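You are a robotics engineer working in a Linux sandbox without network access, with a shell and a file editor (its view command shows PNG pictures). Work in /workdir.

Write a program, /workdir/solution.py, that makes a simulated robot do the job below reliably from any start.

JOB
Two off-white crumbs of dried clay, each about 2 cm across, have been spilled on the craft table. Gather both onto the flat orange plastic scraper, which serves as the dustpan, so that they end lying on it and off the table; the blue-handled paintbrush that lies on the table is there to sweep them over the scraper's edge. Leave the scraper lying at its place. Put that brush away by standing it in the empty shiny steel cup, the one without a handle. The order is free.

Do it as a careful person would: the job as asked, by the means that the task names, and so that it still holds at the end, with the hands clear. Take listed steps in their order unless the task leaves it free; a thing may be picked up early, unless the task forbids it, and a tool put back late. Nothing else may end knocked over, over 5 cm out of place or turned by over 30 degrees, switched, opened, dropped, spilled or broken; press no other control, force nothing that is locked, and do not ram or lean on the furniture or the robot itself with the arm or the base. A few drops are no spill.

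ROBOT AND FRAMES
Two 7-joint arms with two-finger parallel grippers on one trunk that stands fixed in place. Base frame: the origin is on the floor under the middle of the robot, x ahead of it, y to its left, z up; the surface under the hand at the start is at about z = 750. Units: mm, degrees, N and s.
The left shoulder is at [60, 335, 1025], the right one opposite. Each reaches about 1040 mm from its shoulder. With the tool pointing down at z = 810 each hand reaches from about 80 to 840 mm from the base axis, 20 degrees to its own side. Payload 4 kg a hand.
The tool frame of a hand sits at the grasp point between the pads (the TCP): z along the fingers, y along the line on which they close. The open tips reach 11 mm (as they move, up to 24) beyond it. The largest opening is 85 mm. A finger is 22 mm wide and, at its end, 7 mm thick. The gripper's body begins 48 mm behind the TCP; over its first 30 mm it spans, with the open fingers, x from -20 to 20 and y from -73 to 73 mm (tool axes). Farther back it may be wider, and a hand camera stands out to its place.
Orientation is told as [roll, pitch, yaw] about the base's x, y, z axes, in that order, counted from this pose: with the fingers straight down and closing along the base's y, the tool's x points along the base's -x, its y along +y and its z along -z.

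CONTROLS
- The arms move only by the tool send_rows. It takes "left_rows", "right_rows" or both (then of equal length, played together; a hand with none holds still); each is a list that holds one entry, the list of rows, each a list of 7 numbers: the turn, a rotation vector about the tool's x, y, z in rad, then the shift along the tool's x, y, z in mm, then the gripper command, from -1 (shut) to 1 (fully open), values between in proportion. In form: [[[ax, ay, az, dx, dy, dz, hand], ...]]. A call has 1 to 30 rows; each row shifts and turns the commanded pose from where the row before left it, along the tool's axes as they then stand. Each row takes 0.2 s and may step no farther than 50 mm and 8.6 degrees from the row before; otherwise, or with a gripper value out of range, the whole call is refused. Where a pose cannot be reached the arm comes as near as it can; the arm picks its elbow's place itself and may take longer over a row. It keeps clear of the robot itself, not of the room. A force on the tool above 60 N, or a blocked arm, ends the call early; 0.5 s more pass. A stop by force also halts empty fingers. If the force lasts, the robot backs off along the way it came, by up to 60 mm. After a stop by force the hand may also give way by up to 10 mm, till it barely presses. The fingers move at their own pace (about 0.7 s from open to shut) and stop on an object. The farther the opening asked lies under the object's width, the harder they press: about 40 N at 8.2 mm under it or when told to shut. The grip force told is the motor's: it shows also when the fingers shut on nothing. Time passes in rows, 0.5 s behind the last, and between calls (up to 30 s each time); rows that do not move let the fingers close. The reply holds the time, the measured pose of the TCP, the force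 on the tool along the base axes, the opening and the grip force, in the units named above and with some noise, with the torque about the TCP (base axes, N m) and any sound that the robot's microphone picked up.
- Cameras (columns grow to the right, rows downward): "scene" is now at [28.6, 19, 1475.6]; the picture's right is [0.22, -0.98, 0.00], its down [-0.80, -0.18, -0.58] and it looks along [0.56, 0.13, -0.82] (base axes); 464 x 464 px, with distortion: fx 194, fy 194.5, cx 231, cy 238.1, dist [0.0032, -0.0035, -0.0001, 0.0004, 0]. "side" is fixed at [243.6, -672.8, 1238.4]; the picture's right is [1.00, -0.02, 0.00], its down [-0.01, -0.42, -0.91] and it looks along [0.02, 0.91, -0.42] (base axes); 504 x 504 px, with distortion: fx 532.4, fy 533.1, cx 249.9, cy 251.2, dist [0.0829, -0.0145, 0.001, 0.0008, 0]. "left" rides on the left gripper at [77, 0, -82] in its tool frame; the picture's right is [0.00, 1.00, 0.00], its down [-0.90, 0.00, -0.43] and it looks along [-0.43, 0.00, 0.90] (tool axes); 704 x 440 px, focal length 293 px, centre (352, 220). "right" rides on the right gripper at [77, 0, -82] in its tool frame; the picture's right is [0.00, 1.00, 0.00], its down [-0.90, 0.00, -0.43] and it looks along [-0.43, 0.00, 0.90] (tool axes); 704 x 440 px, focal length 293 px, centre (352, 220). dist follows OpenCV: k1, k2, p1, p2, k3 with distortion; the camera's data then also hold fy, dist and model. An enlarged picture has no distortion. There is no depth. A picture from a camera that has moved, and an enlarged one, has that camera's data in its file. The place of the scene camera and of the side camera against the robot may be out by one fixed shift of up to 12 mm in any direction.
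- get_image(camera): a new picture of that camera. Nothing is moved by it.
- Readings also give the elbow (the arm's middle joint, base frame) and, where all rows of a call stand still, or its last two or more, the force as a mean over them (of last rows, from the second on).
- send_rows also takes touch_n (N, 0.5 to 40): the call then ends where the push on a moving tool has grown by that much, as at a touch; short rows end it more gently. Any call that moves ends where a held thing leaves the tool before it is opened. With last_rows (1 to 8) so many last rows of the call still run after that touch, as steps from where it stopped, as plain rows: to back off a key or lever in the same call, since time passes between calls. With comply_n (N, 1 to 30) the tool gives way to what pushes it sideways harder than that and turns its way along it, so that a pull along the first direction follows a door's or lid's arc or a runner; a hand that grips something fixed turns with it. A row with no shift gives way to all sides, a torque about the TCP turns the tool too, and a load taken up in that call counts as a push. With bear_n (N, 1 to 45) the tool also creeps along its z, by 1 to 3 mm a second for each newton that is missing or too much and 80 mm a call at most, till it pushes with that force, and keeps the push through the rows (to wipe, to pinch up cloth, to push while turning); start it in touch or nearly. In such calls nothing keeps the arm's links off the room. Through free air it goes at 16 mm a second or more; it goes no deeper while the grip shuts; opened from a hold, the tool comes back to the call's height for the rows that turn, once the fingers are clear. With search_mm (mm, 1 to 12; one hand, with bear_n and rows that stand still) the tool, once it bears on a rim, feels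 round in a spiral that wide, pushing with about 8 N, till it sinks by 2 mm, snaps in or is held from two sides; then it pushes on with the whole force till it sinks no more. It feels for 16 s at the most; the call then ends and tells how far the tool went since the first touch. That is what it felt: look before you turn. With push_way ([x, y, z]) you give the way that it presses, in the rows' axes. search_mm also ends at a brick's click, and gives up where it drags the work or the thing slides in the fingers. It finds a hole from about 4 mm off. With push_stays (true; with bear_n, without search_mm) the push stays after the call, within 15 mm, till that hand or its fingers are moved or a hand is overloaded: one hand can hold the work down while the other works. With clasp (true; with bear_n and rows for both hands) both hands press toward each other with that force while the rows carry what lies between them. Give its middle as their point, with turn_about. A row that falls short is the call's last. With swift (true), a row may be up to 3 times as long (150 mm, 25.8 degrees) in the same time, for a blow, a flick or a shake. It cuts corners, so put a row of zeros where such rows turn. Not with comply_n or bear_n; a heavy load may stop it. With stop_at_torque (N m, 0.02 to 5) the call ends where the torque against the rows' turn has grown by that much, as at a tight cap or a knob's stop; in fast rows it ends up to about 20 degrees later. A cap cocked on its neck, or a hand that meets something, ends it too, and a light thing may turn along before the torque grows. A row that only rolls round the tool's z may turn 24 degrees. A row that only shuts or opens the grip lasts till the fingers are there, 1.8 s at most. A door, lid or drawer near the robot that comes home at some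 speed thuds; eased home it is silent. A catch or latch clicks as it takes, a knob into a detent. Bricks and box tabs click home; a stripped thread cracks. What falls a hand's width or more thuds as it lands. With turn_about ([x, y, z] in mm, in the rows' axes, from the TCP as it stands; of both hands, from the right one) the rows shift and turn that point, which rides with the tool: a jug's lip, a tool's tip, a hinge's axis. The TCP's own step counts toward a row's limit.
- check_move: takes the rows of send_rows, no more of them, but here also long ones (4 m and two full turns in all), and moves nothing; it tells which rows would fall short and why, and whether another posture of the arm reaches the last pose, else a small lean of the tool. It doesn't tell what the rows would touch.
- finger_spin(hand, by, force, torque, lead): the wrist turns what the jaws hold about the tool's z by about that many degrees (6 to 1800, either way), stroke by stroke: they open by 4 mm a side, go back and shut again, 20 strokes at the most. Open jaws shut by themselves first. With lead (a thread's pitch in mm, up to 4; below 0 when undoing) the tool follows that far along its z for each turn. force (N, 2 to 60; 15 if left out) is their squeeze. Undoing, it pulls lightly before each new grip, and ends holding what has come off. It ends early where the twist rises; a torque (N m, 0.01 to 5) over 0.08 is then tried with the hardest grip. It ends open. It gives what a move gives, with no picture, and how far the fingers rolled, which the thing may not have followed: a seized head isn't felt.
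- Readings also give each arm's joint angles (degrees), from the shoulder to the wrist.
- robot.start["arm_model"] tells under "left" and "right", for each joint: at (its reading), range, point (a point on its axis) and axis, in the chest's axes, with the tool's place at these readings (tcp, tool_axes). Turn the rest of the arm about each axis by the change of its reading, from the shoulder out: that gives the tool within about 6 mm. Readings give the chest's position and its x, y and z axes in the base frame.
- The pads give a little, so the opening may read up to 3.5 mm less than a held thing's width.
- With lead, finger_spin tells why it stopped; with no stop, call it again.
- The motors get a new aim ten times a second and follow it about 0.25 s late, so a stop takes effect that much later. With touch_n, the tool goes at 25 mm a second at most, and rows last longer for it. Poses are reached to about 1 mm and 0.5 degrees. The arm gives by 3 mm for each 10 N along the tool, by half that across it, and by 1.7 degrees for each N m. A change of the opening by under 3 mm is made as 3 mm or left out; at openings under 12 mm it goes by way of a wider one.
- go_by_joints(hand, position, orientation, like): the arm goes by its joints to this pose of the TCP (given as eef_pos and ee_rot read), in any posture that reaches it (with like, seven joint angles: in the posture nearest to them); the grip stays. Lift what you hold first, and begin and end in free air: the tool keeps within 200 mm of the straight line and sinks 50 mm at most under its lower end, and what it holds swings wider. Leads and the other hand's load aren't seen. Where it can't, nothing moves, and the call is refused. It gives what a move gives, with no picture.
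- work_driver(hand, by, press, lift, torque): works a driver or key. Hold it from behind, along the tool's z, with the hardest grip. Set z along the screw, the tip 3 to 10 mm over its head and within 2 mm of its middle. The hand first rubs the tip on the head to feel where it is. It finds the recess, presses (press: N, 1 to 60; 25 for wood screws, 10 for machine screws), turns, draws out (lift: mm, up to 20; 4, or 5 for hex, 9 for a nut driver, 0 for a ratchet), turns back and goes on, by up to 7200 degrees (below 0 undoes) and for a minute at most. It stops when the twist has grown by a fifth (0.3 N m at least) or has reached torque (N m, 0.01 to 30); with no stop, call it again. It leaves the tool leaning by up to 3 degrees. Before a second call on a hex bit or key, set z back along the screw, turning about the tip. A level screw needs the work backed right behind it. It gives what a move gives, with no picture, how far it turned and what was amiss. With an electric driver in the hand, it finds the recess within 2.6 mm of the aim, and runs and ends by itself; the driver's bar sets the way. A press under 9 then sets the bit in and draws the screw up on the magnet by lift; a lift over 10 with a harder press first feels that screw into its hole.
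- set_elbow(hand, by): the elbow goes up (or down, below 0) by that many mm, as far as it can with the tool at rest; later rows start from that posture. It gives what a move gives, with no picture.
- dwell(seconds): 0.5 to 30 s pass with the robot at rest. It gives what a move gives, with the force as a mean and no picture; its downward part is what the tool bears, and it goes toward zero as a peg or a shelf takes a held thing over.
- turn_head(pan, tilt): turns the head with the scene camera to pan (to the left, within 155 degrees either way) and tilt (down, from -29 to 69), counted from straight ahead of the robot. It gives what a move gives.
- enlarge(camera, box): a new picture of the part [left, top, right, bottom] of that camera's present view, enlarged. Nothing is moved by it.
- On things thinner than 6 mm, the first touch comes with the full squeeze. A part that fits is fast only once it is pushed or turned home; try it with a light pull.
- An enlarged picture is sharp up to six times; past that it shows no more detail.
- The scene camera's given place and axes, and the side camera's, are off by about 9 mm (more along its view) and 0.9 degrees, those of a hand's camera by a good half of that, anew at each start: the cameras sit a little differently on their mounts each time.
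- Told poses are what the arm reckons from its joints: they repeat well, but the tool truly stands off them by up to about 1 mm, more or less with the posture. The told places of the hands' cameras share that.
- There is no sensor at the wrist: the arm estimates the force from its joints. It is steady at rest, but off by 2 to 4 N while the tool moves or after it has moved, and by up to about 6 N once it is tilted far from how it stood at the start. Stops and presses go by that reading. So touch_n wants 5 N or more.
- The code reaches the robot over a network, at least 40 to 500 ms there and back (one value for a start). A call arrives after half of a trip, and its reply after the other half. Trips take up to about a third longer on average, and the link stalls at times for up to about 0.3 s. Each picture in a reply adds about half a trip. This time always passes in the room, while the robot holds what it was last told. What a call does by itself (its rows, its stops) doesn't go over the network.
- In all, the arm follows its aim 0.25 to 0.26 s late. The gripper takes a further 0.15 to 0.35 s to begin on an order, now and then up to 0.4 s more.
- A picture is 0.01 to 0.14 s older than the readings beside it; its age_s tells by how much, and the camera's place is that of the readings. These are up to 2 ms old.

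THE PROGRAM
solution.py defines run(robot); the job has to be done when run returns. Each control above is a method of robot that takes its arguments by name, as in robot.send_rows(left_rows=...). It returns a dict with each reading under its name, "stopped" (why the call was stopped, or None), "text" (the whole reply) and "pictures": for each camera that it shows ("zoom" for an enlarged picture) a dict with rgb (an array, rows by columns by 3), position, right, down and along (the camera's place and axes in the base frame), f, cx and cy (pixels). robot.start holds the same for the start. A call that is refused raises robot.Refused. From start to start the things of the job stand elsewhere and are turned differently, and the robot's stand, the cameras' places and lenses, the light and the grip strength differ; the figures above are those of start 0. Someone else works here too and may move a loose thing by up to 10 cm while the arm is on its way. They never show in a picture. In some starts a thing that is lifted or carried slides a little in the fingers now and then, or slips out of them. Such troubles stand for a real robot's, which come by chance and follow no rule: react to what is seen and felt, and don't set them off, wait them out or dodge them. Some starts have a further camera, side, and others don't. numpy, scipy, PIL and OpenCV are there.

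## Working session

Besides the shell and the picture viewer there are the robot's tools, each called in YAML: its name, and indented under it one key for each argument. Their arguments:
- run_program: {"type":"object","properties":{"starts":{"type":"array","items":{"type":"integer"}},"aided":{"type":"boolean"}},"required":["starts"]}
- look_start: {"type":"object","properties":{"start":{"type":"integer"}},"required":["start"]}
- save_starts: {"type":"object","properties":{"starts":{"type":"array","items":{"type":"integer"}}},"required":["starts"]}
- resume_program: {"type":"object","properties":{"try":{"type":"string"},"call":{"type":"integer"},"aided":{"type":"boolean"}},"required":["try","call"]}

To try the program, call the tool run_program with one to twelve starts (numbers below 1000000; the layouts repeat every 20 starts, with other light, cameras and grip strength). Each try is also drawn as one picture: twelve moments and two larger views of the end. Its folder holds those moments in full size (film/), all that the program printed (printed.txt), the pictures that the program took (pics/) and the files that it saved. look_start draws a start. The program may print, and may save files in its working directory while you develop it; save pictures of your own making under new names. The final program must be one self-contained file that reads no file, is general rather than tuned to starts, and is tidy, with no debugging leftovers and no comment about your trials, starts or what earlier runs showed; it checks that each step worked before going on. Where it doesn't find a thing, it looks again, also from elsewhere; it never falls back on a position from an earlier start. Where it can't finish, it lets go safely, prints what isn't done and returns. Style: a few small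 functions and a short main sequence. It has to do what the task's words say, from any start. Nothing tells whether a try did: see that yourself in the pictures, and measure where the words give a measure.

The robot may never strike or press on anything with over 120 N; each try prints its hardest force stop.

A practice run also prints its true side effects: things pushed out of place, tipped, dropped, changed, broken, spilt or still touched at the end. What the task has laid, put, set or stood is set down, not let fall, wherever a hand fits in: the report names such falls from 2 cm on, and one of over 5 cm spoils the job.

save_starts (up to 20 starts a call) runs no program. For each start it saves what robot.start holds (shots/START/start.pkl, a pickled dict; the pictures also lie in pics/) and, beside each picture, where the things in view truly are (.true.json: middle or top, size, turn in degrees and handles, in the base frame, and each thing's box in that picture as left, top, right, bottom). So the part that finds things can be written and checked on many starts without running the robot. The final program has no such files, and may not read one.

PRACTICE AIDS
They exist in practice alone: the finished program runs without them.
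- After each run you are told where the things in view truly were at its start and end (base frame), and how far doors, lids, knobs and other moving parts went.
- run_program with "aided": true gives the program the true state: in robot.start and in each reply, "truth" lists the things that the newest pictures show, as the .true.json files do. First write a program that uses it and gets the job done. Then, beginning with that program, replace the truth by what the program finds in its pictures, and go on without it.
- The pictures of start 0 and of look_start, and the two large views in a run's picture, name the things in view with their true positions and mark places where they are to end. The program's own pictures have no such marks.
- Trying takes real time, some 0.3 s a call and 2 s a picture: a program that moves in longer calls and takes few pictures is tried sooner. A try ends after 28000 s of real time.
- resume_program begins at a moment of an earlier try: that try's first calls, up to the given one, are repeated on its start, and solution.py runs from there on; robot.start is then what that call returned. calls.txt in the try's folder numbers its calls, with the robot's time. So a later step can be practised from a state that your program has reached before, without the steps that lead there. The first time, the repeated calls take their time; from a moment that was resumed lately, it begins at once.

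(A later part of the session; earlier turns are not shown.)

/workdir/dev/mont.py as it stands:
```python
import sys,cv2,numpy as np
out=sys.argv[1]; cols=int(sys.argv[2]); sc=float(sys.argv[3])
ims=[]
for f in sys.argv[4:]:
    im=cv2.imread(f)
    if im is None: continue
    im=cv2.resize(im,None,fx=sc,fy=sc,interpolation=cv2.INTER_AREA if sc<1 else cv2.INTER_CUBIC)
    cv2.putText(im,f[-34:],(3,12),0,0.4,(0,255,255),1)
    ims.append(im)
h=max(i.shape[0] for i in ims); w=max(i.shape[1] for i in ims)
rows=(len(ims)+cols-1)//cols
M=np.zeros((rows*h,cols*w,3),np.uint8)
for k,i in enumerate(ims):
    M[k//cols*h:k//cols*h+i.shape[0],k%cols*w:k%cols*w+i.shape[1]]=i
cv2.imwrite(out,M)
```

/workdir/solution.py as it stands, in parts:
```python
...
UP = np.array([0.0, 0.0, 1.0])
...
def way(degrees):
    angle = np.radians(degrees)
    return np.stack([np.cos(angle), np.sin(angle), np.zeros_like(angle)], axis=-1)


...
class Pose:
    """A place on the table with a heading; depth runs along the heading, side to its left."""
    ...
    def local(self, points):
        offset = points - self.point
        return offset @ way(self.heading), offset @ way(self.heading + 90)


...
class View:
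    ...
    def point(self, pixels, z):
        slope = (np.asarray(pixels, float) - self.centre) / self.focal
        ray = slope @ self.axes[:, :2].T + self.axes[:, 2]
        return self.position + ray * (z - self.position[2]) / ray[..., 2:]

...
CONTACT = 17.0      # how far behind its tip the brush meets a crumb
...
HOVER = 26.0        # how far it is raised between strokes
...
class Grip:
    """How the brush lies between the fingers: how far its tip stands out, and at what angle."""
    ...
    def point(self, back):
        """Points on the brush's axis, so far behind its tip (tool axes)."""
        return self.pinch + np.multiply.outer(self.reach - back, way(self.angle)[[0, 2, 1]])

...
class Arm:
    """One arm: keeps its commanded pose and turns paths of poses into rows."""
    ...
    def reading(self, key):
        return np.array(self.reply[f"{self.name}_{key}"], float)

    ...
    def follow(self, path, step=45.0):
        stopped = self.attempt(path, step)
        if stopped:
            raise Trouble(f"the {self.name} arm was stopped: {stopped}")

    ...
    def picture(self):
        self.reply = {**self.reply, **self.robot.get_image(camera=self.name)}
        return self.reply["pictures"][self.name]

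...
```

```bash
cd /workdir && cat dev/d_steps.py; cat dev/z_debug.py; cat dev/build.sh
```

```text
# ---------------------------------------------------------------- moving

class Arm:
    """One arm: keeps its commanded pose and turns paths of poses into rows."""

    def __init__(self, robot, name):
        self.robot, self.name = robot, name
        self.side = 1 if name == "left" else -1
        self.shoulder = np.array([60.0, 335.0 * self.side, 1025.0])
        self.reply = robot.start
        self.position, self.axes = self.measured()
        self.command = 1.0
        self.mount = None
        self.out_of_reach = []

    def reading(self, key):
        return np.array(self.reply[f"{self.name}_{key}"], float)

    def measured(self):
        rotation = Rotation.from_euler("xyz", self.reading("ee_rot"), degrees=True)
        return self.reading("eef_pos"), rotation.as_matrix() @ TOOL_DOWN

    def outline(self, position, axes):
        """Points from the shoulder to the wrist."""
        to_wrist = position - WRIST_BACK * axes[..., 2] - self.shoulder
        return self.shoulder + np.linspace(0, 1, 9)[:, None] * to_wrist[..., None, :]

    def twist(self, position, axes):
        """How far the camera's side is turned from pointing away from the shoulder."""
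        return wrap(bearing(axes[..., 0]) - bearing(position - WRIST_BACK * axes[..., 2] - self.shoulder))

    def strain(self, position, axes):
        """The cost of a pose near the end of the arm's reach or of its wrist's turn."""
        span = np.linalg.norm(position - WRIST_BACK * axes[..., 2] - self.shoulder, axis=-1)
        slack = np.min([715 - span, span - 262, 2 * (168 - np.abs(self.twist(position, axes)))], axis=0)
        for failed, failed_axes in self.out_of_reach:
            alike = (gap(position, failed) < 35) & ((axes * failed_axes).sum(axis=(-1, -2)) > 2.9)
            slack = np.where(alike, -1.0, slack)
        return squeeze(slack, 40.0) / 25

    def glide(self, start, end, axes):
        """Poses on a straight line, with the hand turning the way that avoids its wrist's stop."""
        joint = -self.side * self.reading("joint angles")[6]
        wanted = self.twist(end, axes) - joint - wrap(self.twist(self.position, self.axes) - joint)
        swing = wanted + wrap(bearing(axes[:, 0]) - bearing(self.axes[:, 0]) - wanted)
        tilt = Rotation.from_matrix(self.axes.T @ turn(UP, -swing) @ axes).as_rotvec()
        degrees = abs(swing) + np.degrees(np.linalg.norm(tilt))
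        parts = np.linspace(0, 1, 2 + int(max(np.linalg.norm(end - start) / 44, degrees / 8)))
        return (start + parts[:, None] * (end - start),
                turn(UP, parts * swing) @ self.axes @ Rotation.from_rotvec(parts[:, None] * tilt).as_matrix())

    def rows(self, path, step, degrees=8.2):
        rows, position, axes = [], self.position, self.axes
        for goal, goal_axes in path:
            spin = Rotation.from_matrix(axes.T @ goal_axes).as_rotvec()
            count = int(np.ceil(max(np.linalg.norm(goal - position) / step,
                                    np.degrees(np.linalg.norm(spin)) / degrees, 1e-3)))
            for _ in range(count):
                shift = axes.T @ (goal - position) / count
                rows.append([float(v) for v in (*spin / count, *shift, self.command)])
                axes = axes @ Rotation.from_rotvec(spin / count).as_matrix()
            position = goal
        return rows

    def send(self, rows, **options):
        self.reply = self.robot.send_rows(**{f"{self.name}_rows": [rows]}, **options)
        return self.reply["stopped"]

    def can_follow(self, path):
        rows = self.rows(path[len(path) % 3::3] + path[-1:] if len(path) > 12 else path, 1000.0, 90.0)
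        return "fall short" not in self.robot.check_move(**{f"{self.name}_rows": [rows[:30]]})["text"]

    def attempt(self, path, step=45.0, **options):
        """Runs along a path of poses; tells why it was stopped, if it was."""
        rows, stopped = self.rows(path, step), None
        while rows and not stopped:
            stopped, rows = self.send(rows[:30], **options), rows[30:]
        goal, goal_axes = path[-1]
        position, axes = self.measured()
        miss = Rotation.from_matrix(axes.T @ goal_axes)
        if stopped or np.linalg.norm(goal - position) > 5 or miss.magnitude() > 0.05:
            self.position, self.axes = position, axes
            return stopped or "it fell short"
        self.position = 0.7 * goal + 0.3 * position
        self.axes = axes @ Rotation.from_rotvec(0.7 * miss.as_rotvec()).as_matrix()
        return None

    def follow(self, path, step=45.0):
        stopped = self.attempt(path, step)
        if stopped:
            raise Trouble(f"the {self.name} arm was stopped: {stopped}")

    def touch_down(self, position, axes):
        """Lowers the hand to a pose at which it should meet a surface; tells how high it met one."""
        self.follow([(position + 7 * UP, axes)], 12.0)
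        self.attempt([(position - 4 * UP, axes)], 1.2, touch_n=6)
        return self.measured()[0][2] - position[2]

    def jaws(self, width):
        self.command = float(np.clip(width / 42.5 - 1, -1, 1))
        self.send([[0.0] * 6 + [self.command]])

    def picture(self):
        self.reply = {**self.reply, **self.robot.get_image(camera=self.name)}
        return self.reply["pictures"][self.name]

    def look(self):
        return View(self.picture(), self.mount)


# ---------------------------------------------------------------- the job

class Job:
    """The robot at its work, with what it knows of the scene and of the brush in its hand."""

    def __init__(self, robot):
        self.arms = [Arm(robot, "left"), Arm(robot, "right")]
        self.scene = None
        self.holder, self.grip, self.marks = None, None, None

    def other(self, arm):
        return self.arms[arm is self.arms[0]]

    def grips(self):
        return [self.grip if arm is self.holder and self.grip.sweeps() else SWEEPING_GRIP for arm in self.arms]

    def travel(self, arm, position, axes):
        """Takes a hand to a pose over the lowest way that is clear."""
        balls = self.grip.balls() if arm is self.holder else HAND_BALLS
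        for height in TABLE + np.array([0.0, 110, 160, 215, 290]):
            start, end = (at_height(p, max(p[2], height)) for p in (arm.position, position))
            positions, attitudes = arm.glide(start, end, axes)
            points = placed(positions, attitudes, balls)
            clear = self.scene is None or height > TABLE + 200 or (
                self.scene.clearance(points[:-1], points[1:], balls[:, 3], self.scene.crumbs).min() > 10
                and (points[..., 2] - balls[:, 3]).min() > TABLE + 12)
            path = [*zip(positions, attitudes), (position, axes)]
            if clear and arm.can_follow(path):
                return arm.follow(path)
        arm.out_of_reach.append((position, axes))
        raise Trouble(f"the {arm.name} arm cannot get to a pose")

    def park(self, arm):
        position = np.array([330.0, 520.0 * arm.side, 1030.0])
        if np.linalg.norm(arm.position - position) > 20:
            self.travel(arm, position, attitude(0.0, 15.0))

    # ------------------------------------------------------------ looking

    def overview(self, x, spread):
        """Pictures of the table from above, three with each hand."""
        views = []
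        for arm in self.arms:
            self.park(self.other(arm))
            pictures = []
            for y in np.array([400.0, 240.0, 80.0]) + spread:
                self.travel(arm, np.array([x, y * arm.side, 1025.0]), attitude(0.0, 25.0))
                pictures.append(arm.picture())
            if arm.mount is None:
                arm.mount = camera_mount(pictures, *arm.measured())
            views += [View(picture, arm.mount) for picture in pictures]
        self.park(self.arms[1])
        return views

    def survey(self):
        """Finds all the things afresh, looking again from other places while one is missing."""
        views = []
        for x, spread in ((395.0, 0.0), (345.0, 70.0), (445.0, -60.0)):
            views = self.overview(x, spread)
            try:
                self.scene = read_scene(views, self.scene and self.scene.table, self.holder is None)
                return
            except Trouble as trouble:
                missing = trouble
        raise missing

    def notice(self, view, crumb=None):
        """Brings the scene up to date with a close view; gives the place of the crumb asked for."""
        scene = self.scene
        if gap(view.point(view.centre, TABLE), scene.scraper.at(20)) < 120 and view.sees(scene.scraper.at(20), 30):
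            shown, scraper = fit_scraper(view, scene.scraper)
            if shown < 0.55:
                raise Trouble("the scraper is not where it was")
            scene.scraper = scraper
        found = [point for _, point in see_crumbs(view, lambda grid: scene.open_table(view, grid))]
        wanted = None
        for index in np.argsort([gap(c, view.position if crumb is None else crumb) for c in scene.crumbs]):
            known, rest = scene.crumbs[index], scene.crumbs[1 - index]
            is_wanted = crumb is not None and gap(known, crumb) < 1e-6
            fits = [p for p in found if gap(p, known) < (60 if is_wanted else 12) and gap(p, rest) > 11]
            if fits:
                scene.crumbs[index] = min(fits, key=lambda p: gap(p, known))
                wanted = scene.crumbs[index] if is_wanted else wanted
        if crumb is not None and wanted is None:
            raise Trouble("a crumb is not where it was")
        return wanted

    def find_cup(self, arm):
        """Looks at the cup from close above."""
        headings = np.arange(0.0, 360, 30)
        axes = attitude(headings, 10.0)
        positions = at_height(self.scene.cup, CUP_TOP + 100) - 60 * way(headings) + 45 * way(headings + 90)
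        best = np.argmin(arm.strain(positions, axes) + np.abs(wrap(headings - bearing(arm.axes[:, 0]))))
        self.travel(arm, positions[best], axes[best])
        cups = [cup for strength, cup in see_cups(arm.look()) if strength > 0.15 and gap(cup, self.scene.cup) < 20]
        if not cups:
            raise Trouble("the cup is not where it was")
        self.scene.cup = cups[0]

    # ------------------------------------------------------------ the brush

    def check_grip(self, view):
        """Measures how the brush has slid or turned between the fingers."""
        pose = self.holder.measured()
        rows = brush_marks(view, *pose, self.grip)
        if not 4 < self.holder.reading("width") < 13 or rows is None:
            raise Trouble("the brush is not in the hand as it was")

        def misfit(guess):
            marks = Grip(*guess, self.grip.pinch).point(self.marks)
            return view.pixel(placed(*pose, marks))[:, 1] - rows

        self.grip = Grip(*least_squares(misfit, [self.grip.reach, self.grip.angle]).x, self.grip.pinch)

    def find_brush(self, arm, grip):
        """Hovers over the lying brush until it is seen right under the hand; gives the pose to take it."""
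        for height in (110.0, 55.0, 55.0, 55.0):
            brush = self.scene.brush
            position, axes = grip.pose(brush.at(BRUSH_LENGTH, 0, BRUSH_RADIUS), 0.0, brush.heading)
            if not np.isfinite(self.scene.pick_cost(arm, grip, brush.at(BRUSH_LENGTH), brush.heading)):
                raise Trouble("the hand cannot take the brush where it lies now")
            self.travel(arm, position + height * UP, axes)
            seen = see_brushes(arm.look())
            if not seen:
                raise Trouble("the brush is not where it was")
            found = self.scene.brush = max(seen, key=lambda entry: entry[0])[1]
            if height < 100 and gap(found.point, brush.point) < 8 and abs(wrap(found.heading - brush.heading)) < 5:
                return grip.pose(found.at(BRUSH_LENGTH, 0, BRUSH_RADIUS), 0.0, found.heading)
        raise Trouble("the brush does not lie still")

    def pick_up(self, arm, grip):
        self.park(self.other(arm))
        arm.jaws(85)
        position, axes = self.find_brush(arm, grip)
        arm.jaws(26)
        if arm.touch_down(position - UP, axes) > 3.5:
            raise Trouble("a finger came down on something beside the brush")
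        arm.follow([(at_height(position, arm.measured()[0][2] + 1.0), axes)])
        arm.jaws(0)
        view, pose = arm.look(), arm.measured()
        rows = brush_marks(view, *pose, grip)
        if not 4 < arm.reading("width") < 13 or rows is None:
            arm.jaws(26)
            raise Trouble("the fingers missed the brush")
        back = np.arange(-30.0, 70)
        marks = np.interp(rows, view.pixel(placed(*pose, grip.point(back)))[:, 1], back)
        self.holder, self.grip = arm, Grip(grip.reach - marks[1] + HEAD_LENGTH, grip.angle)
        self.marks = marks - marks[1] + HEAD_LENGTH
        arm.follow([(arm.position + HOVER * UP, axes)], 12.0)
        self.check_grip(arm.look())

    def lay_down(self, taker, taken):
        """Lays the brush on a clear place from which the taker can have it."""
        arm, grip = self.holder, Grip(self.grip.reach, self.grip.laid_angle())
        rest = self.scene.plan_rest(arm, grip, taker, taken)
        position, axes = grip.pose(rest.at(BRUSH_LENGTH, 0, BRUSH_RADIUS), 0.0, rest.heading)
        self.travel(arm, position + 45 * UP, axes)
        arm.touch_down(position - UP, axes)
        arm.follow([(arm.position + UP, axes)])
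        arm.jaws(26)
        self.holder, self.scene.brush = None, rest
        arm.follow([(arm.position + 40 * UP, axes)], 15.0)

    def take_brush(self, arm, grip):
        """Gets the brush into that hand in that grip, by way of another place if need be."""
        if self.holder is None:
            tip, heading = self.scene.brush.at(BRUSH_LENGTH), self.scene.brush.heading
            if not self.scene.pick_cost(arm, grip, tip, heading) < 400:
                options = [(hand, Grip(reach, angle)) for hand in self.arms
                           for reach in (87.0, 60.0, 115.0) for angle in (18.0, 32.0, 0.0, -25.0)]
                costs = [self.scene.pick_cost(*option, tip, heading) + abs(option[1].reach - 87) for option in options]
                if not np.isfinite(min(costs)):
                    raise Trouble("no hand can take the brush where it lies")
                self.pick_up(*options[int(np.argmin(costs))])
        if self.holder is not None:
            self.lay_down(arm, grip)
        self.pick_up(arm, grip)

    # ------------------------------------------------------------ sweeping

    def line_up(self, stroke):
        """Hovers behind the crumb and looks; tells whether the stroke still fits what is seen."""
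        scene, arm, scraper = self.scene, stroke.arm, self.scene.scraper
        first, _, axes = scene.stroke_poses(self.grip, *stroke[1:])
        self.travel(arm, first - HOVER * axes[:, 2], axes)
        view = arm.look()
        self.check_grip(view)
        crumb = self.notice(view, stroke.crumb)
        return crumb if gap(crumb, stroke.crumb) < 6 and gap(scene.scraper.point, scraper.point) < 6 else None

    def push(self, stroke, speed):
        """Lowers the brush behind the crumb, pushes it, lifts off and looks where the crumb is."""
        scene, arm = self.scene, stroke.arm
        first, last, axes = scene.stroke_poses(self.grip, *stroke[1:])
        lift, back = -HOVER * axes[:, 2], LEAD * way(bearing(first - last))
        path = [(point, axes) for point in (first + lift, first, last, last + back, last + back + lift)]
        if not arm.can_follow(path):
            arm.out_of_reach.append((last, axes))
            raise Trouble(f"the {arm.name} arm cannot make a stroke")
        arm.follow(path[:2], 12.0)
        arm.follow(path[2:3], speed / 5)
        arm.follow(path[3:], 10.0)
        index = int(np.argmin([gap(crumb, stroke.crumb) for crumb in scene.crumbs]))
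        scene.crumbs[index] = stroke.goal
        view = arm.look()
        self.check_grip(view)
        self.notice(view, stroke.goal)

    def sweep(self, stroke):
        self.park(self.other(stroke.arm))
        side = self.scene.scraper.local(stroke.goal)
        crumb = self.line_up(stroke)
        if crumb is not None:
            goal = self.scene.scraper.at(*side) if np.hypot(*side) < 70 else stroke.goal
            self.push(stroke._replace(crumb=crumb, goal=goal), 50.0)

    def sweep_over_edge(self, entry):
        """Pins the scraper with the free hand while the brush takes a crumb over its edge."""
        scene, pinner, stroke = self.scene, entry.pinner, entry.stroke
        pin = Pose(entry.position, 0.0)
        offset = scene.scraper.local(entry.position)
        crumb = self.line_up(stroke)
        if crumb is None:
            return
        pinner.jaws(0)
        away = 70 * way(bearing(entry.position - 300 * entry.axes[:, 2] - stroke.arm.outline(*stroke.arm.measured())[-1]))
        self.travel(pinner, entry.position + away + 130 * UP, entry.axes)
        pinner.follow([(entry.position + 25 * UP, entry.axes)], 25.0)
        try:
            crumb = self.notice(stroke.arm.look(), crumb)
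            position = at_height(scene.scraper.at(*offset), entry.position[2])
            goal, in_line = scene.entry_goals(crumb, stroke.side)
            if in_line and gap(position, entry.position) < 8:
                if abs(pinner.touch_down(position, entry.axes)) > 4:
                    raise Trouble("the finger did not come down on the scraper")
                pinner.send([[0.0] * 6 + [pinner.command]] * 3, bear_n=14, push_stays=True,
                            push_way=[float(v) for v in -entry.axes[2]])
                self.push(stroke._replace(crumb=crumb, goal=goal), 25.0)
        finally:
            pinner.position, pinner.axes = pinner.measured()
            pinner.attempt([(pinner.position + 25 * UP, pinner.axes)], 8.0)
            pinner.attempt([(entry.position + away + 130 * UP, entry.axes)], 35.0)

    def plan(self):
        """The next stroke or entry; None once both crumbs lie well on the scraper."""
        scene, grips = self.scene, self.grips()
        margins = scraper_margin(scene.scraper, np.array(scene.crumbs))
        order = np.argsort(np.where(margins > -1, margins - 100, gap(np.array(scene.crumbs), scene.scraper.at(-22))))
        for index in order:
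            crumb, others = scene.crumbs[index], [scene.crumbs[1 - index]]
            if margins[index] > -1:
                goals, costs = scene.berths(crumb, make_room=margins[1 - index] <= -1)
                if goals is not None:
                    return scene.plan_nudge(self.arms, grips, self.holder, crumb, goals, costs, others)
                continue
            pairs = [(arm, self.other(arm), grip) for arm, grip in zip(self.arms, grips)]
            entries = [scene.plan_entry(*pair, others) for pair in pairs]
            for pair in sorted(pairs, key=lambda pair: pair[0] is not self.holder):
                entry = scene.plan_entry(*pair, others, crumb)
                if entry.cost < min(e.cost for e in entries) + SWAP_COST:
                    return entry
            return scene.plan_way(self.arms, grips, self.holder, crumb, entries, others)
        return None

    def gather(self):
        """Does the next thing toward having both crumbs on the scraper; tells whether they are."""
        action = self.plan()
        if action is None:
            return True
        arm = action.stroke.arm if isinstance(action, Entry) else action.arm
        if arm is not self.holder or not self.grip.sweeps():
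            self.take_brush(arm, SWEEPING_GRIP)
        elif isinstance(action, Entry):
            self.sweep_over_edge(action)
        else:
            self.sweep(action)
        return False

    # ------------------------------------------------------------ putting away

    def stand_brush(self):
        """Stands the brush in the cup on its handle's end and lets go of it."""
        scene = self.scene
        arm = min(self.arms, key=lambda arm: scene.plan_stand(arm, STANDING_GRIP)[0])
        if arm is not self.holder or not self.grip.stands():
            self.take_brush(arm, STANDING_GRIP)
        self.find_cup(arm)
        self.check_grip(arm.look())
        cost, position, axes = scene.plan_stand(arm, self.grip)
        if not np.isfinite(cost) or not self.grip.stands():
            raise Trouble("the brush cannot be stood in the cup like this")
        above = position + 112 * UP + 14 * way(bearing(scene.cup - position))
        self.travel(arm, above, axes)
        self.check_grip(arm.look())
        arm.follow([(at_height(above, position[2] + 60), axes), (position + 20 * UP, axes)], 12.0)
        if arm.touch_down(position, axes) > 6:
            raise Trouble("the brush did not go down to the cup's floor")
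        arm.jaws(40)
        self.holder = None
        arm.follow([(arm.position - 60 * axes[:, 2], axes)], 12.0)
        arm.follow([(arm.position + 90 * UP, axes)])

    def recover(self):
        """Lifts the hands clear, and finds out whether one still has the brush."""
        for arm in self.arms:
            arm.position, arm.axes = arm.measured()
            if arm.position[2] < TABLE + 250:
                arm.attempt([(at_height(arm.position, min(arm.position[2] + 130, TABLE + 270)), arm.axes)], 20.0)
        if self.holder and self.holder.reading("width") < 4:
            self.holder = None


def read_scene(views, table, brush_lies):
    """The scene that a set of views from above shows."""
    cups = pooled([cup for view in views for cup in see_cups(view)], 14)
    scrapers = [found for view in views for found in see_scrapers(view) if found[0] > 0.72]
    brushes = [found for view in views for found in see_brushes(view)]
    if not cups or cups[0][0] < 0.7 or not scrapers or (brush_lies and not brushes):
        raise Trouble("the cup, the scraper or the brush is not to be seen")
    cup = cups[0][1]
    scraper, brush = (max(found, key=lambda entry: entry[0])[1] if found else None for found in (scrapers, brushes))
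    scene = Scene(table or Table(views, cup, brush, scraper), cup, scraper, brush, [])
    crumbs = pooled([crumb for view in views
                     for crumb in see_crumbs(view, lambda grid: scene.open_table(view, grid))], 9)
    if len(crumbs) < 2:
        raise Trouble("a crumb is not to be seen")
    scene.crumbs = [point for _, point in crumbs[:2]]
    return scene


def run(robot):
    job = Job(robot)
    job.survey()
    troubles = 0
    for _ in range(70):
        try:
            if job.gather():
                job.stand_brush()
                break
        except Trouble as trouble:
            print("trouble:", trouble)
            troubles += 1
            if troubles > 3:
                break
            job.recover()
            job.survey()
    for arm in job.arms:
        job.park(arm)


# ======== development logging only
import time as _time
np.set_printoptions(precision=1, suppress=True, linewidth=200)
_LOG = open('log.txt', 'w'); _S = {'t': 0, 'truth': {}, 'n': 0}
def _log(*a):
    print('%5.1f #%d' % (_S['t'], _S['n']), *a, file=_LOG, flush=True)
class _Spy:
    def __init__(s, r): s.r = r; s.start = r.start; s.Refused = r.Refused
    def __getattr__(s, k):
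        def f(**kw):
            o = getattr(s.r, k)(**kw); _S['n'] += 1
            _S['t'] = o.get('time_s', _S['t'])
            if o.get('truth'):
                for t in o['truth']:
                    nm = t['name']
                    if nm == 'clay crumb': nm += '%d' % t['size'][0]
                    if nm in ('clay crumb20', 'clay crumb17', 'blue paintbrush', 'orange plastic scraper', 'steel tool cup'): _S['truth'][nm] = t
            if k == 'check_move' and 'fall short' in o['text']: _log('   CHK', o['text'][:230].replace('\n', ' '))
            if o.get('stopped') and 'touch_n' not in kw: _log('   STOP', o['stopped'])
            if 'sound' in o.get('text', '') or 'thud' in o.get('text', ''): _log('   SOUND', [l for l in o['text'].split('\n') if 'sound' in l or 'thud' in l])
            return o
        return f
def _state(job):
    sc = job.scene; T = _S['truth']; out = ''
    if sc is None: return ''
    out = ' '.join('(%.1f,%.1f)' % sc.scraper.local(c) for c in sc.crumbs)
    if job.holder: out += ' grip %.1f/%.1f w%.1f' % (job.grip.reach, job.grip.angle, job.holder.reading('width'))
    if 'orange plastic scraper' in T:
        s = T['orange plastic scraper']; P = Pose(np.array(s['centre']) - 48.5 * way(s['yaw']), s['yaw'])
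        out += ' | T ' + ' '.join('(%.0f,%.0f z%.0f t%d)' % (*P.local(np.array(T[k]['centre'])), T[k]['centre'][2] - 750, T[k]['tilt']) for k in ('clay crumb20', 'clay crumb17') if k in T)
        out += ' S%.0f,%.0f,%.0f' % (*s['centre'][:2], s['yaw'])
        if job.holder and 'blue paintbrush' in T:
            b = T['blue paintbrush']; p, R = job.holder.measured(); m = p + R @ job.grip.point(87.5)
            d = R @ (job.grip.point(0) - job.grip.point(1))
            out += ' B err%s slope %.0f/%d' % (R.T @ (m - b['centre']), -np.degrees(np.arcsin(d[2])), b['tilt'])
    return out
def _fmt(a):
    if isinstance(a, Arm): return a.name
    if isinstance(a, Grip): return 'G%.0f/%.0f' % (a.reach, a.angle)
    if isinstance(a, Stroke): return '%s %s->%s s%d r%d' % (a.arm.name, a.crumb[:2].round(), a.goal[:2].round(), a.side, a.roll)
    if isinstance(a, Entry): return 'cost %d %s pin z%s x%d' % (a.cost, _fmt(a.stroke), a.axes[:, 2] * 10, bearing(a.axes[:, 0]))
    return str(a)
def _wrap(name):
    f = getattr(Job, name)
    def g(self, *a):
        try: r = f(self, *a)
        except Trouble as e:
            _log(name, *map(_fmt, a), '!!', e); raise
        _log(name, *map(_fmt, a), '=>', _state(self)); return r
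    setattr(Job, name, g)
for _n in ('survey', 'pick_up', 'lay_down', 'push', 'find_cup', 'stand_brush', 'sweep_over_edge'): _wrap(_n)
_td = Arm.touch_down
def _td2(self, p, a):
    r = _td(self, p, a); _log('   touch', self.name, '%.1f' % r, self.reading('force'), str(self.reply['stopped'])[:20]); return r
Arm.touch_down = _td2
_run = run
def run(robot):
    try: _run(_Spy(robot))
    except Exception:
        import traceback; _log(traceback.format_exc()); raise
    _log('end')
cd /workdir; cat dev/[a-d]_*.py > solution.py; [ "$1" = final ] || cat dev/z_debug.py >> solution.py; python -m py_compile solution.py && wc -l solution.py
```

```bash
cd /workdir && sh dev/build.sh
```

```text
1160 solution.py
```

run_program:
  starts: [0]
  aided: true

```text
start 0: the program ran to its end; ended at 379 s after 292 calls; force stops 0; side effects: none; picture: runs/013_start0/film.png
truly, at the start (base frame, mm): blue paintbrush middle [463.0, 31.0, 754.0], turned -80.0 degrees; clay crumb middle [350.0, 45.0, 757.0], turned -141.0 degrees; orange plastic scraper middle [351.0, -141.0, 751.0], turned 57.0 degrees; clay crumb middle [344.0, 93.0, 756.0], turned -99.0 degrees; steel tool cup middle [475.0, 196.0, 795.0], turned -116.0 degrees; clay berry pot middle [663.0, -228.0, 775.0], turned 170.0 degrees; checked drying tray middle [660.0, -240.0, 754.0], turned 90.0 degrees; clay pebble pot middle [669.0, -284.0, 775.0], turned 130.0 degrees
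truly, at the end (base frame, mm): blue paintbrush middle [499.0, 218.0, 838.0], turned 46.0 degrees; clay crumb middle [345.0, -152.0, 759.0], turned 140.0 degrees; orange plastic scraper middle [352.0, -140.0, 751.0], turned 56.0 degrees; clay crumb middle [341.0, -174.0, 758.0], turned -138.0 degrees; steel tool cup middle [475.0, 196.0, 795.0], turned -116.0 degrees; pink needle tool middle [350.0, 649.0, 753.0], turned 90.0 degrees; patterned mug middle [570.0, 464.0, 797.0], turned 150.0 degrees; clear clay press plate middle [568.0, 625.0, 767.0], turned 98.0 degrees; grey work tile middle [600.0, -600.0, 753.0], turned 85.0 degrees; unpainted puppy figurine middle [638.0, -450.0, 776.0], turned 100.0 degrees; sealed white clay pack middle [681.0, 520.0, 757.0]
truly, parts that move: long-nose pliers handle turns from 0 (shut) to 14 (open) degrees: -0 at the start, -0 to -0 on the way, -0 at the end
trouble: the right arm was stopped: stopped in row 10 (right hand): the arm was blocked; the commanded pose is now the measured one
trouble: a crumb is not where it was
trouble: a crumb is not where it was
```

```bash
cd /workdir && cat runs/013_start0/log.txt; ls runs/013_start0/ runs/013_start0/pics | head -150 | tr '\n' ' '
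```

```text
 32.8 #24 survey => (241.3,135.0) (204.6,102.7) | T (204,102 z7 t0) (241,133 z6 t1) S351,-141,57
 51.1 #34    touch left 0.1 [ 0.5 -0.8  0.5] stopped in row 9 (le
 54.5 #39 pick_up left G87/18 => (241.3,135.0) (204.6,102.7) grip 86.7/17.8 w8.7 | T (204,102 z7 t0) (241,133 z6 t1) S351,-141,57 B err[-0.9  0.4 -0.5] slope 0/1
 64.7 #47 push left [351.  45.]->[336. -72.] s1 r0 50.0 => (241.8,135.2) (97.7,54.0) grip 85.6/17.9 w8.7 | T (97,53 z7 t0) (241,133 z6 t1) S351,-141,57 B err[-2.1  0.6 -0.2] slope 10/10
 73.5 #55 push left [333. -72.]->[ 271. -178.] s1 r0 50.0 => (237.3,133.7) (-25.1,50.8) grip 85.4/17.7 w8.7 | T (-25,51 z7 t0) (241,133 z6 t1) S351,-141,57 B err[-2.3 -0.1 -0.2] slope 10/9
 83.4 #63 push left [ 268. -174.]->[ 318. -204.] s1 r0 50.0 => (237.3,133.7) (-21.3,-5.2) grip 85.6/18.2 w8.7 | T (-23,-7 z7 t0) (241,133 z6 t1) S351,-141,57 B err[-1.3  0.3 -0.8] slope 11/10
 99.3 #73    touch right -1.6 [-0.5 -1.   5.6] None
106.1 #79 push left [ 320. -205.]->[ 338. -170.] s-1 r0 25.0 => (234.7,133.7) (-17.8,-7.3) grip 84.5/7.7 w8.4 | T (-18,-8 z7 t0) (241,133 z6 t1) S351,-141,57 B err[-2.2 -0.2 -2.5] slope -0/18
110.0 #81 sweep_over_edge cost 59 left [ 318. -203.]->[ 340. -171.] s-1 r0 pin z[-5.1  3.4 -7.9] x59 => (234.7,133.7) (-17.8,-7.3) grip 84.5/7.7 w8.4 | T (-18,-8 z7 t0) (241,133 z6 t1) S351,-141,57 B err[-2.2 -0.2 -2.5] slope -0/18
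124.1 #91    touch right 0.7 [0.1 0.1 0.8] stopped in row 10 (r
130.8 #97 push left [ 322. -201.]->[ 338. -169.] s-1 r0 25.0 => (233.8,131.1) (13.2,5.3) grip 84.1/-9.8 w8.4 | T (14,4 z9 t144) (239,133 z6 t1) S352,-139,57 B err[-3.2 -0.5 -1.5] slope -3/21
134.3 #99 sweep_over_edge cost 387 left [ 321. -199.]->[ 339. -168.] s-1 r0 pin z[-5.1  3.4 -7.9] x-29 => (233.8,131.1) (13.2,5.3) grip 84.1/-9.8 w8.4 | T (14,4 z9 t144) (240,133 z6 t1) S351,-140,57 B err[-3.2 -0.5 -1.5] slope -3/21
140.5 #103    touch left 2.3 [-0.7 -1.5  1.6] stopped in row 9 (le
143.7 #106 lay_down left G87/18 => (233.8,131.1) (13.2,5.3) | T (14,4 z9 t144) (240,133 z6 t1) S351,-140,57
146.3 #108    STOP stopped in row 10 (right hand): the arm was blocked; the commanded pose is now the measured one
146.3 #108 pick_up left G87/18 !! the right arm was stopped: stopped in row 10 (right hand): the arm was blocked; the commanded pose is now the measured one
148.5 #109    STOP stopped in row 7 (left hand): the arm was blocked (hand on the other arm); the commanded pose is now the measured one
175.4 #134 survey => (239.9,134.5) (13.5,4.5) | T (14,4 z9 t144) (240,133 z6 t1) S351,-140,57
194.1 #144    touch left 0.1 [ 0.3 -0.6  5.6] None
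197.7 #149 pick_up left G87/18 => (239.9,134.5) (13.5,4.5) grip 87.1/18.3 w8.7 | T (14,4 z9 t144) (240,133 z6 t1) S351,-140,57 B err[-2.  -0.8  0.2] slope 0/36
204.5 #157 push left [ 330. -167.]->[ 345. -151.] s-1 r0 50.0 !! a crumb is not where it was
229.5 #180 survey => (238.9,135.9) (34.7,1.0) grip 87.5/17.2 w8.7 | T (35,-2 z9 t148) (240,133 z6 t1) S351,-140,57 B err[-2.2 -0.2 -0. ] slope 2/37
244.1 #188 push left [345.  94.]->[336.   0.] s1 r0 50.0 => (157.1,99.9) (34.7,1.0) grip 86.3/12.0 w8.7 | T (35,-2 z9 t148) (158,97 z6 t1) S351,-140,57 B err[-3.1 -0.6  0.3] slope 8/38
252.1 #196 push left [330.   5.]->[300. -72.] s1 r0 50.0 => (76.2,87.0) (34.7,1.0) grip 86.8/13.3 w8.7 | T (35,-2 z9 t148) (78,86 z6 t1) S351,-140,57 B err[-2.4  0.3  0.6] slope 12/39
260.4 #204 push left [295. -68.]->[ 271. -175.] s1 r0 50.0 !! a crumb is not where it was
284.7 #227 survey => (34.8,1.7) (-23.9,53.9) grip 86.7/13.6 w8.7 | T (35,-2 z9 t148) (-24,52 z6 t1) S351,-140,57 B err[-3.4 -0.6  0. ] slope -1/37
300.4 #235 push left [ 267. -171.]->[ 319. -203.] s1 r0 50.0 => (34.8,1.7) (-23.1,-1.1) grip 86.2/16.9 w8.7 | T (35,-2 z9 t148) (-23,-4 z6 t1) S351,-140,57 B err[-2.5 -0.1  0.7] slope 13/35
316.1 #245    touch right -0.2 [1.4 0.2 4. ] stopped in row 10 (r
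322.9 #251 push left [ 315. -202.]->[ 341. -170.] s-1 r0 25.0 => (39.6,0.4) (15.2,-8.9) grip 86.9/10.9 w8.4 | T (35,-1 z9 t148) (14,-9 z8 t1) S352,-139,57 B err[-2.4  0.5  0.5] slope 10/29
326.2 #253 sweep_over_edge cost 258 left [ 314. -201.]->[ 343. -171.] s-1 r0 pin z[-5.1  3.4 -7.9] x-65 => (39.6,0.4) (15.2,-8.9) grip 86.9/10.9 w8.4 | T (35,-1 z9 t148) (14,-10 z8 t1) S352,-140,56 B err[-2.4  0.5  0.5] slope 10/28
332.3 #257    touch left 0.5 [ 0.  -0.2  0.6] stopped in row 10 (l
335.5 #260 lay_down right G55/-25 => (39.6,0.4) (15.2,-8.9) | T (35,-1 z9 t148) (14,-10 z8 t1) S352,-140,56
351.9 #272    touch right 0.2 [ 0.8 -0.6  1.7] stopped in row 10 (r
355.7 #277 pick_up right G55/-25 => (39.6,0.4) (15.2,-8.9) grip 53.3/-25.7 w8.4 | T (35,-1 z9 t148) (14,-10 z8 t1) S352,-140,56 B err[-7.6  0.1  3.5] slope -1/36
358.8 #280 find_cup right => (39.6,0.4) (15.2,-8.9) grip 53.3/-25.7 w8.4 | T (35,-1 z9 t148) (14,-10 z8 t1) S352,-140,56 B err[-7.8 -0.   3.8] slope -36/49
368.8 #287    touch right -4.2 [-0.3  0.6  1.7] None
373.4 #290 stand_brush => (39.6,0.4) (15.2,-8.9) | T (35,-1 z9 t148) (14,-10 z8 t1) S352,-140,56
378.8 #292 end
runs/013_start0/: calls.txt film film.png log.txt pics printed.txt solution.py  runs/013_start0/pics: 000_left.json 000_left.png 000_right.json 000_right.png 000_scene.json 000_scene.png 000_side.json 000_side.png 007_left.json 007_left.png 010_left.json 010_left.png 013_left.json 013_left.png 019_right.json 019_right.png 022_right.json 022_right.png 026_right.json 026_right.png 033_left.json 033_left.png 037_left.json 037_left.png 044_left.json 044_left.png 046_left.json 046_left.png 050_left.json 050_left.png 056_left.json 056_left.png 059_left.json 059_left.png 065_left.json 065_left.png 069_left.json 069_left.png 075_left.json 075_left.png 079_left.json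 079_left.png 085_left.json 085_left.png 095_left.json 095_left.png 101_left.json 101_left.png 107_left.json 107_left.png 116_left.json 116_left.png 137_left.json 137_left.png 141_left.json 141_left.png 144_left.json 144_left.png 150_right.json 150_right.png 153_right.json 153_right.png 156_right.json 156_right.png 164_left.json 164_left.png 167_left.json 167_left.png 174_left.json 174_left.png 176_left.json 176_left.png 179_left.json 179_left.png 184_left.json 184_left.png 189_left.json 189_left.png 192_left.json 192_left.png 195_left.json 195_left.png 201_right.json 201_right.png 204_right.json 204_right.png 207_right.json 207_right.png 213_left.json 213_left.png 218_left.json 218_left.png 221_left.json 221_left.png 227_left.json 227_left.png 230_left.json 230_left.png 235_left.json 235_left.png 240_left.json 240_left.png 243_left.json 243_left.png 246_left.json 246_left.png 251_right.json 251_right.png 255_right.json 255_right.png 258_right.json 258_right.png 264_left.json 264_left.png 269_left.json 269_left.png 272_left.json 272_left.png 278_left.json 278_left.png 286_left.json 286_left.png 302_right.json 302_right.png 305_right.json 305_right.png 312_right.json 312_right.png 314_right.json 314_right.png 317_right.json 317_right.png 318_right.json 318_right.png 321_right.json 321_right.png 
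```

View /workdir/runs/013_start0/film.png

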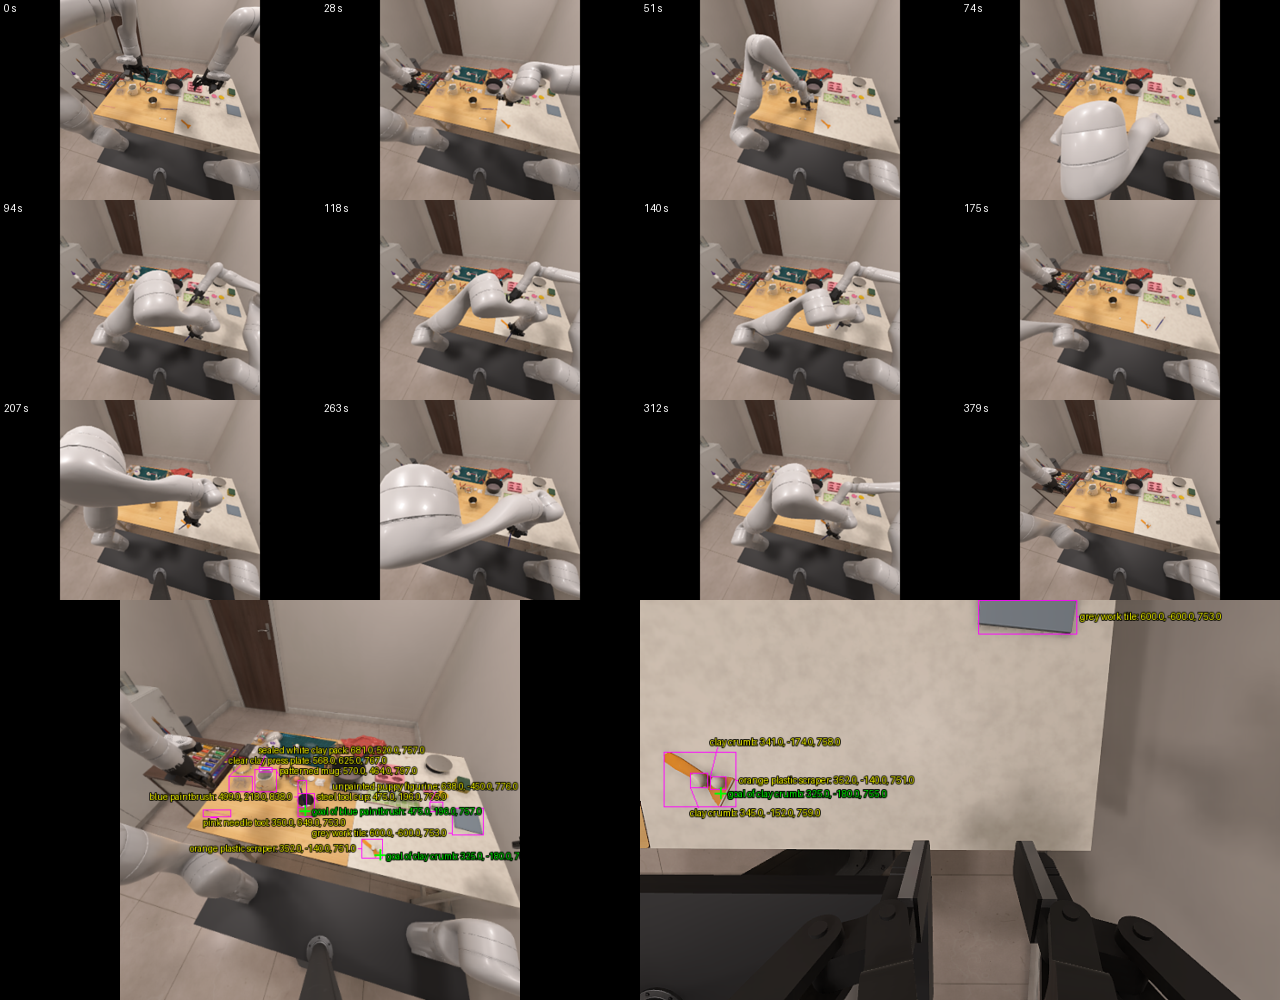

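```bash
cd /workdir && P=runs/013_start0/pics; python dev/mont.py dev/m1.png 3 0.66 $P/085_left.png $P/095_left.png $P/101_left.png $P/179_left.png $P/184_left.png $P/235_left.png $P/305_right.png $P/312_right.png $P/314_right.png; sed -n 68,82p runs/013_start0/calls.txt | cut -c1-220
```

```text
68 89.9 s check_move
69 93.5 s send_rows
70 95.3 s send_rows
71 95.4 s get_image
72 96.7 s send_rows
73 99.3 s send_rows
74 100.5 s send_rows
75 100.6 s check_move
76 102.0 s send_rows
77 104.7 s send_rows
78 106.1 s send_rows
79 106.2 s get_image
80 107.8 s send_rows
81 110.0 s send_rows
82 110.3 s check_move
```

View /workdir/dev/m1.png

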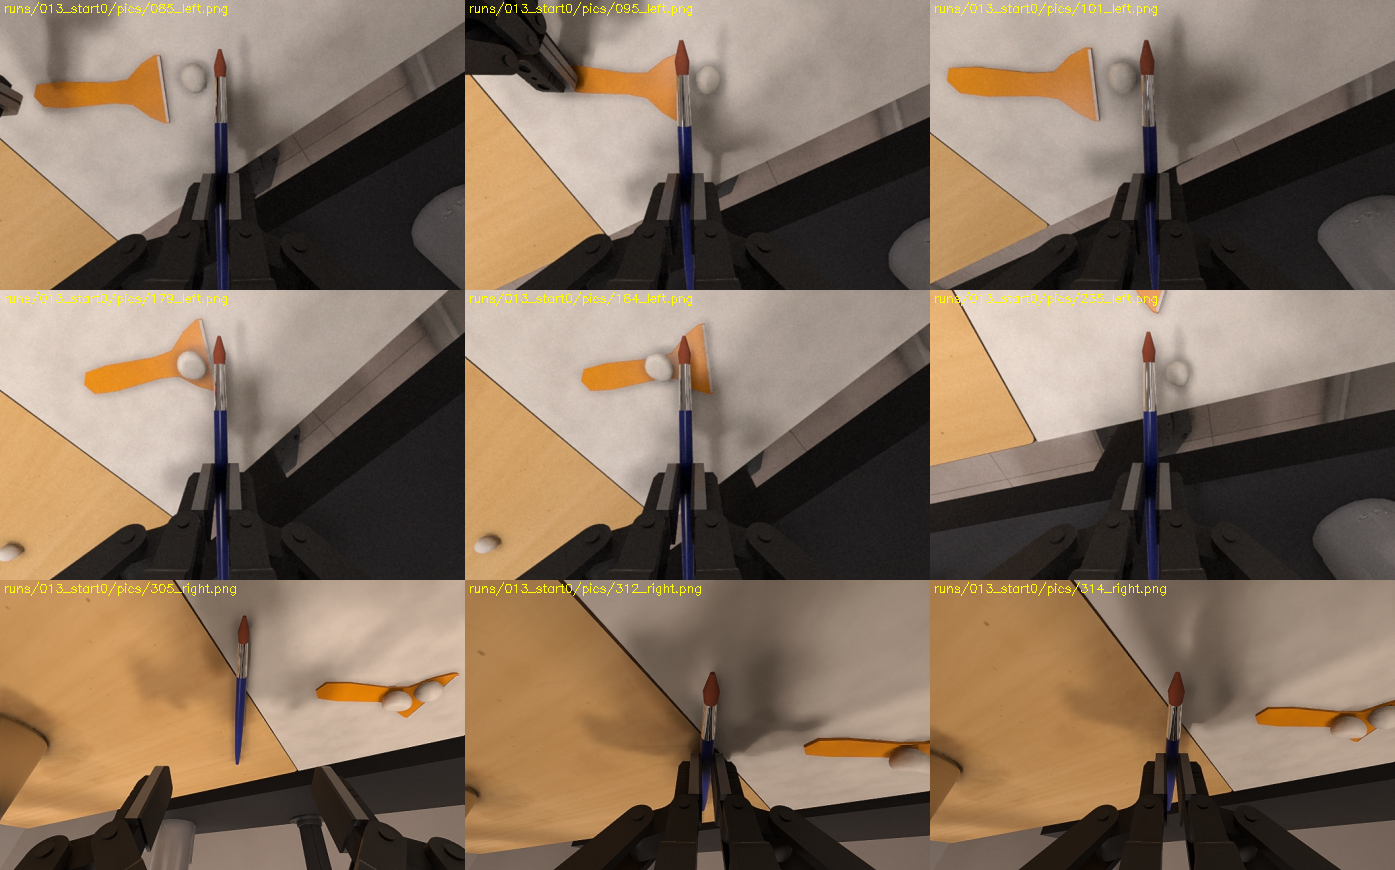

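```bash
cd /workdir && cat > dev/e9_tail.py <<'EOF'

def run(robot):
    np.set_printoptions(precision=1, suppress=True, linewidth=200)
    arm = Arm(robot, 'left'); arm.command = -1.0
    log = open('log.txt', 'w')
    arm.picture()
    T = {}
    def upd():
        for t in arm.reply.get('truth', []):
            nm = t['name']
            if nm == 'clay crumb': nm += '%d' % t['size'][0]
            T[nm] = t
    upd()
    s = T['orange plastic scraper']; P = Pose(np.array(s['centre']) - 48.5 * way(s['yaw']), s['yaw'])
    axes = arm.axes.copy(); first = arm.position + HOVER * axes[:, 2]
    g = Grip(85.6, 18.2)
    tip = first + axes @ g.point(CONTACT)
    d0 = P.local(tip)[0]
    fwd = axes[:, 1] * np.sign(axes[:, 1] @ way(P.heading)); fwd[2] = 0
    print('start', P.local(tip), tip[2], file=log)
    def at(d): return first + fwd * (d - d0) + UP * np.interp(d, *PROFILE)
    arm.follow([(at(d0), axes)], 12.0)
    for d in [-25, -23, -21.5, -20, -18.5, -17, -15, -13, -11, -9, -6, -3, 1, 5]:
        arm.follow([(at(d), axes)], 3.0); upd()
        c = T['clay crumb20']; b = T['blue paintbrush']; s = T['orange plastic scraper']
        print('%5.1f h%.1f' % (d, at(d)[2] - first[2] + 7.5), 'crumb %.1f %.1f z%.1f t%d' % (*P.local(np.array(c['centre'])), c['centre'][2] - 750, c['tilt']),
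              'brush', b['tilt'], b['yaw'], 'F', arm.reading('force'), 'S', s['centre'][:2], 'w', arm.reading('width'), file=log)
EOF
exp(){ cat dev/[a-d]_*.py dev/e9_tail.py > solution.py; echo "PROFILE = $1" >> solution.py; }; exp "([-40,5],[0,0])"
```

```text
(no output)
```

resume_program:
  try: "013_start0"
  call: 74
  aided: true

```text
start 0: the program ran to its end; ended at 115 s after 16 calls; force stops 0; side effects: blue brush is still touched; scraper is still touched; picture: runs/014_start0/film.png
truly, at the start (base frame, mm): blue paintbrush middle [463.0, 31.0, 754.0], turned -80.0 degrees; clay crumb middle [350.0, 45.0, 757.0], turned -141.0 degrees; orange plastic scraper middle [351.0, -141.0, 751.0], turned 57.0 degrees; clay crumb middle [344.0, 93.0, 756.0], turned -99.0 degrees; steel tool cup middle [475.0, 196.0, 795.0], turned -116.0 degrees; clay berry pot middle [663.0, -228.0, 775.0], turned 170.0 degrees; checked drying tray middle [660.0, -240.0, 754.0], turned 90.0 degrees; clay pebble pot middle [669.0, -284.0, 775.0], turned 130.0 degrees
truly, at the end (base frame, mm): blue paintbrush middle [278.0, -143.0, 770.0], turned -35.0 degrees; clay crumb middle [328.0, -194.0, 757.0], turned -154.0 degrees; orange plastic scraper middle [351.0, -140.0, 751.0], turned 57.0 degrees; clay crumb middle [344.0, 93.0, 756.0], turned -99.0 degrees; steel tool cup middle [475.0, 196.0, 795.0], turned -116.0 degrees; checked drying tray middle [660.0, -240.0, 754.0], turned 90.0 degrees; clay flower pot middle [675.0, -340.0, 775.0], turned 90.0 degrees; white tile middle [738.0, 22.0, 755.0], turned 93.0 degrees; black saucepan middle [805.0, -21.0, 817.0], turned -36.0 degrees; crumpled tissue middle [682.0, 176.0, 760.0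]; unpainted puppy figurine middle [638.0, -450.0, 776.0], turned 100.0 degrees
```

```bash
cd /workdir && cat runs/014*/log.txt
```

```text
start (np.float64(-42.15261116973742), np.float64(-5.243074782136574)) 758.0062843468176
-25.0 h7.5 crumb -14.6 -7.6 z7.0 t0 brush 18 -35.0 F [ 0.8 -1.7 -1.1] S [351.0, -141.0] w 8.4
-23.0 h7.5 crumb -12.3 -7.3 z7.0 t0 brush 18 -35.0 F [ 0.3 -2.8 -1. ] S [351.0, -141.0] w 8.4
-21.5 h7.5 crumb -10.9 -7.6 z7.0 t0 brush 18 -35.0 F [-0.3 -1.7 -1. ] S [351.0, -141.0] w 8.4
-20.0 h7.5 crumb -8.7 -7.4 z7.0 t0 brush 18 -35.0 F [ 0.  -1.6 -0.7] S [351.0, -141.0] w 8.4
-18.5 h7.5 crumb -8.7 -7.4 z7.0 t2 brush 18 -35.0 F [-1.1 -1.7  0.6] S [351.0, -141.0] w 8.4
-17.0 h7.5 crumb -8.7 -7.4 z7.0 t2 brush 18 -36.0 F [-1.1 -2.9  0.9] S [351.0, -141.0] w 8.4
-15.0 h7.5 crumb -8.2 -8.2 z8.0 t12 brush 17 -36.0 F [-1.5 -1.2  2.6] S [351.0, -140.0] w 8.4
-13.0 h7.5 crumb -7.3 -7.6 z9.0 t18 brush 17 -36.0 F [-1.2 -1.   1.9] S [351.0, -140.0] w 8.4
-11.0 h7.5 crumb -8.5 -9.6 z7.0 t0 brush 17 -35.0 F [-0.9 -0.7  0.5] S [351.0, -140.0] w 8.4
 -9.0 h7.5 crumb -8.5 -9.6 z7.0 t0 brush 17 -35.0 F [-0.5 -1.5 -0.5] S [351.0, -140.0] w 8.4
 -6.0 h7.5 crumb -8.5 -9.6 z7.0 t0 brush 17 -35.0 F [-0.7 -2.2 -0.5] S [351.0, -140.0] w 8.4
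 -3.0 h7.5 crumb -8.5 -9.6 z7.0 t0 brush 17 -35.0 F [ 0.6 -1.6  1.1] S [351.0, -140.0] w 8.4
  1.0 h7.5 crumb -8.5 -9.6 z7.0 t0 brush 17 -35.0 F [ 0.9 -1.5  0.6] S [351.0, -140.0] w 8.4
  5.0 h7.5 crumb -8.5 -9.6 z7.0 t0 brush 17 -35.0 F [ 1.4 -2.  -0.7] S [351.0, -140.0] w 8.4
```

```bash
cd /workdir && cat > dev/exp.sh <<'EOF'
cd /workdir; cat dev/[a-d]_*.py dev/e9_tail.py > solution.py; echo "PROFILE = ($1, np.array($2) - 8.0)" >> solution.py
EOF
sed -i "s/first\[2\] + 7.5/first[2] + 8.0/; s/for d in \[-25, -23, -21.5, -20, -18.5, -17, -15, -13, -11, -9, -6, -3, 1, 5\]/for d in [-25, -22, -20.5, -19, -18, -17, -15, -13, -11, -8, -5, -2, 1, 5]/" dev/e9_tail.py; sh dev/exp.sh "[-40,-19,-17,-13,-8,-2,5]" "[5.5,5.5,9,13,16.5,18,18]"
```

```text
(no output)
```

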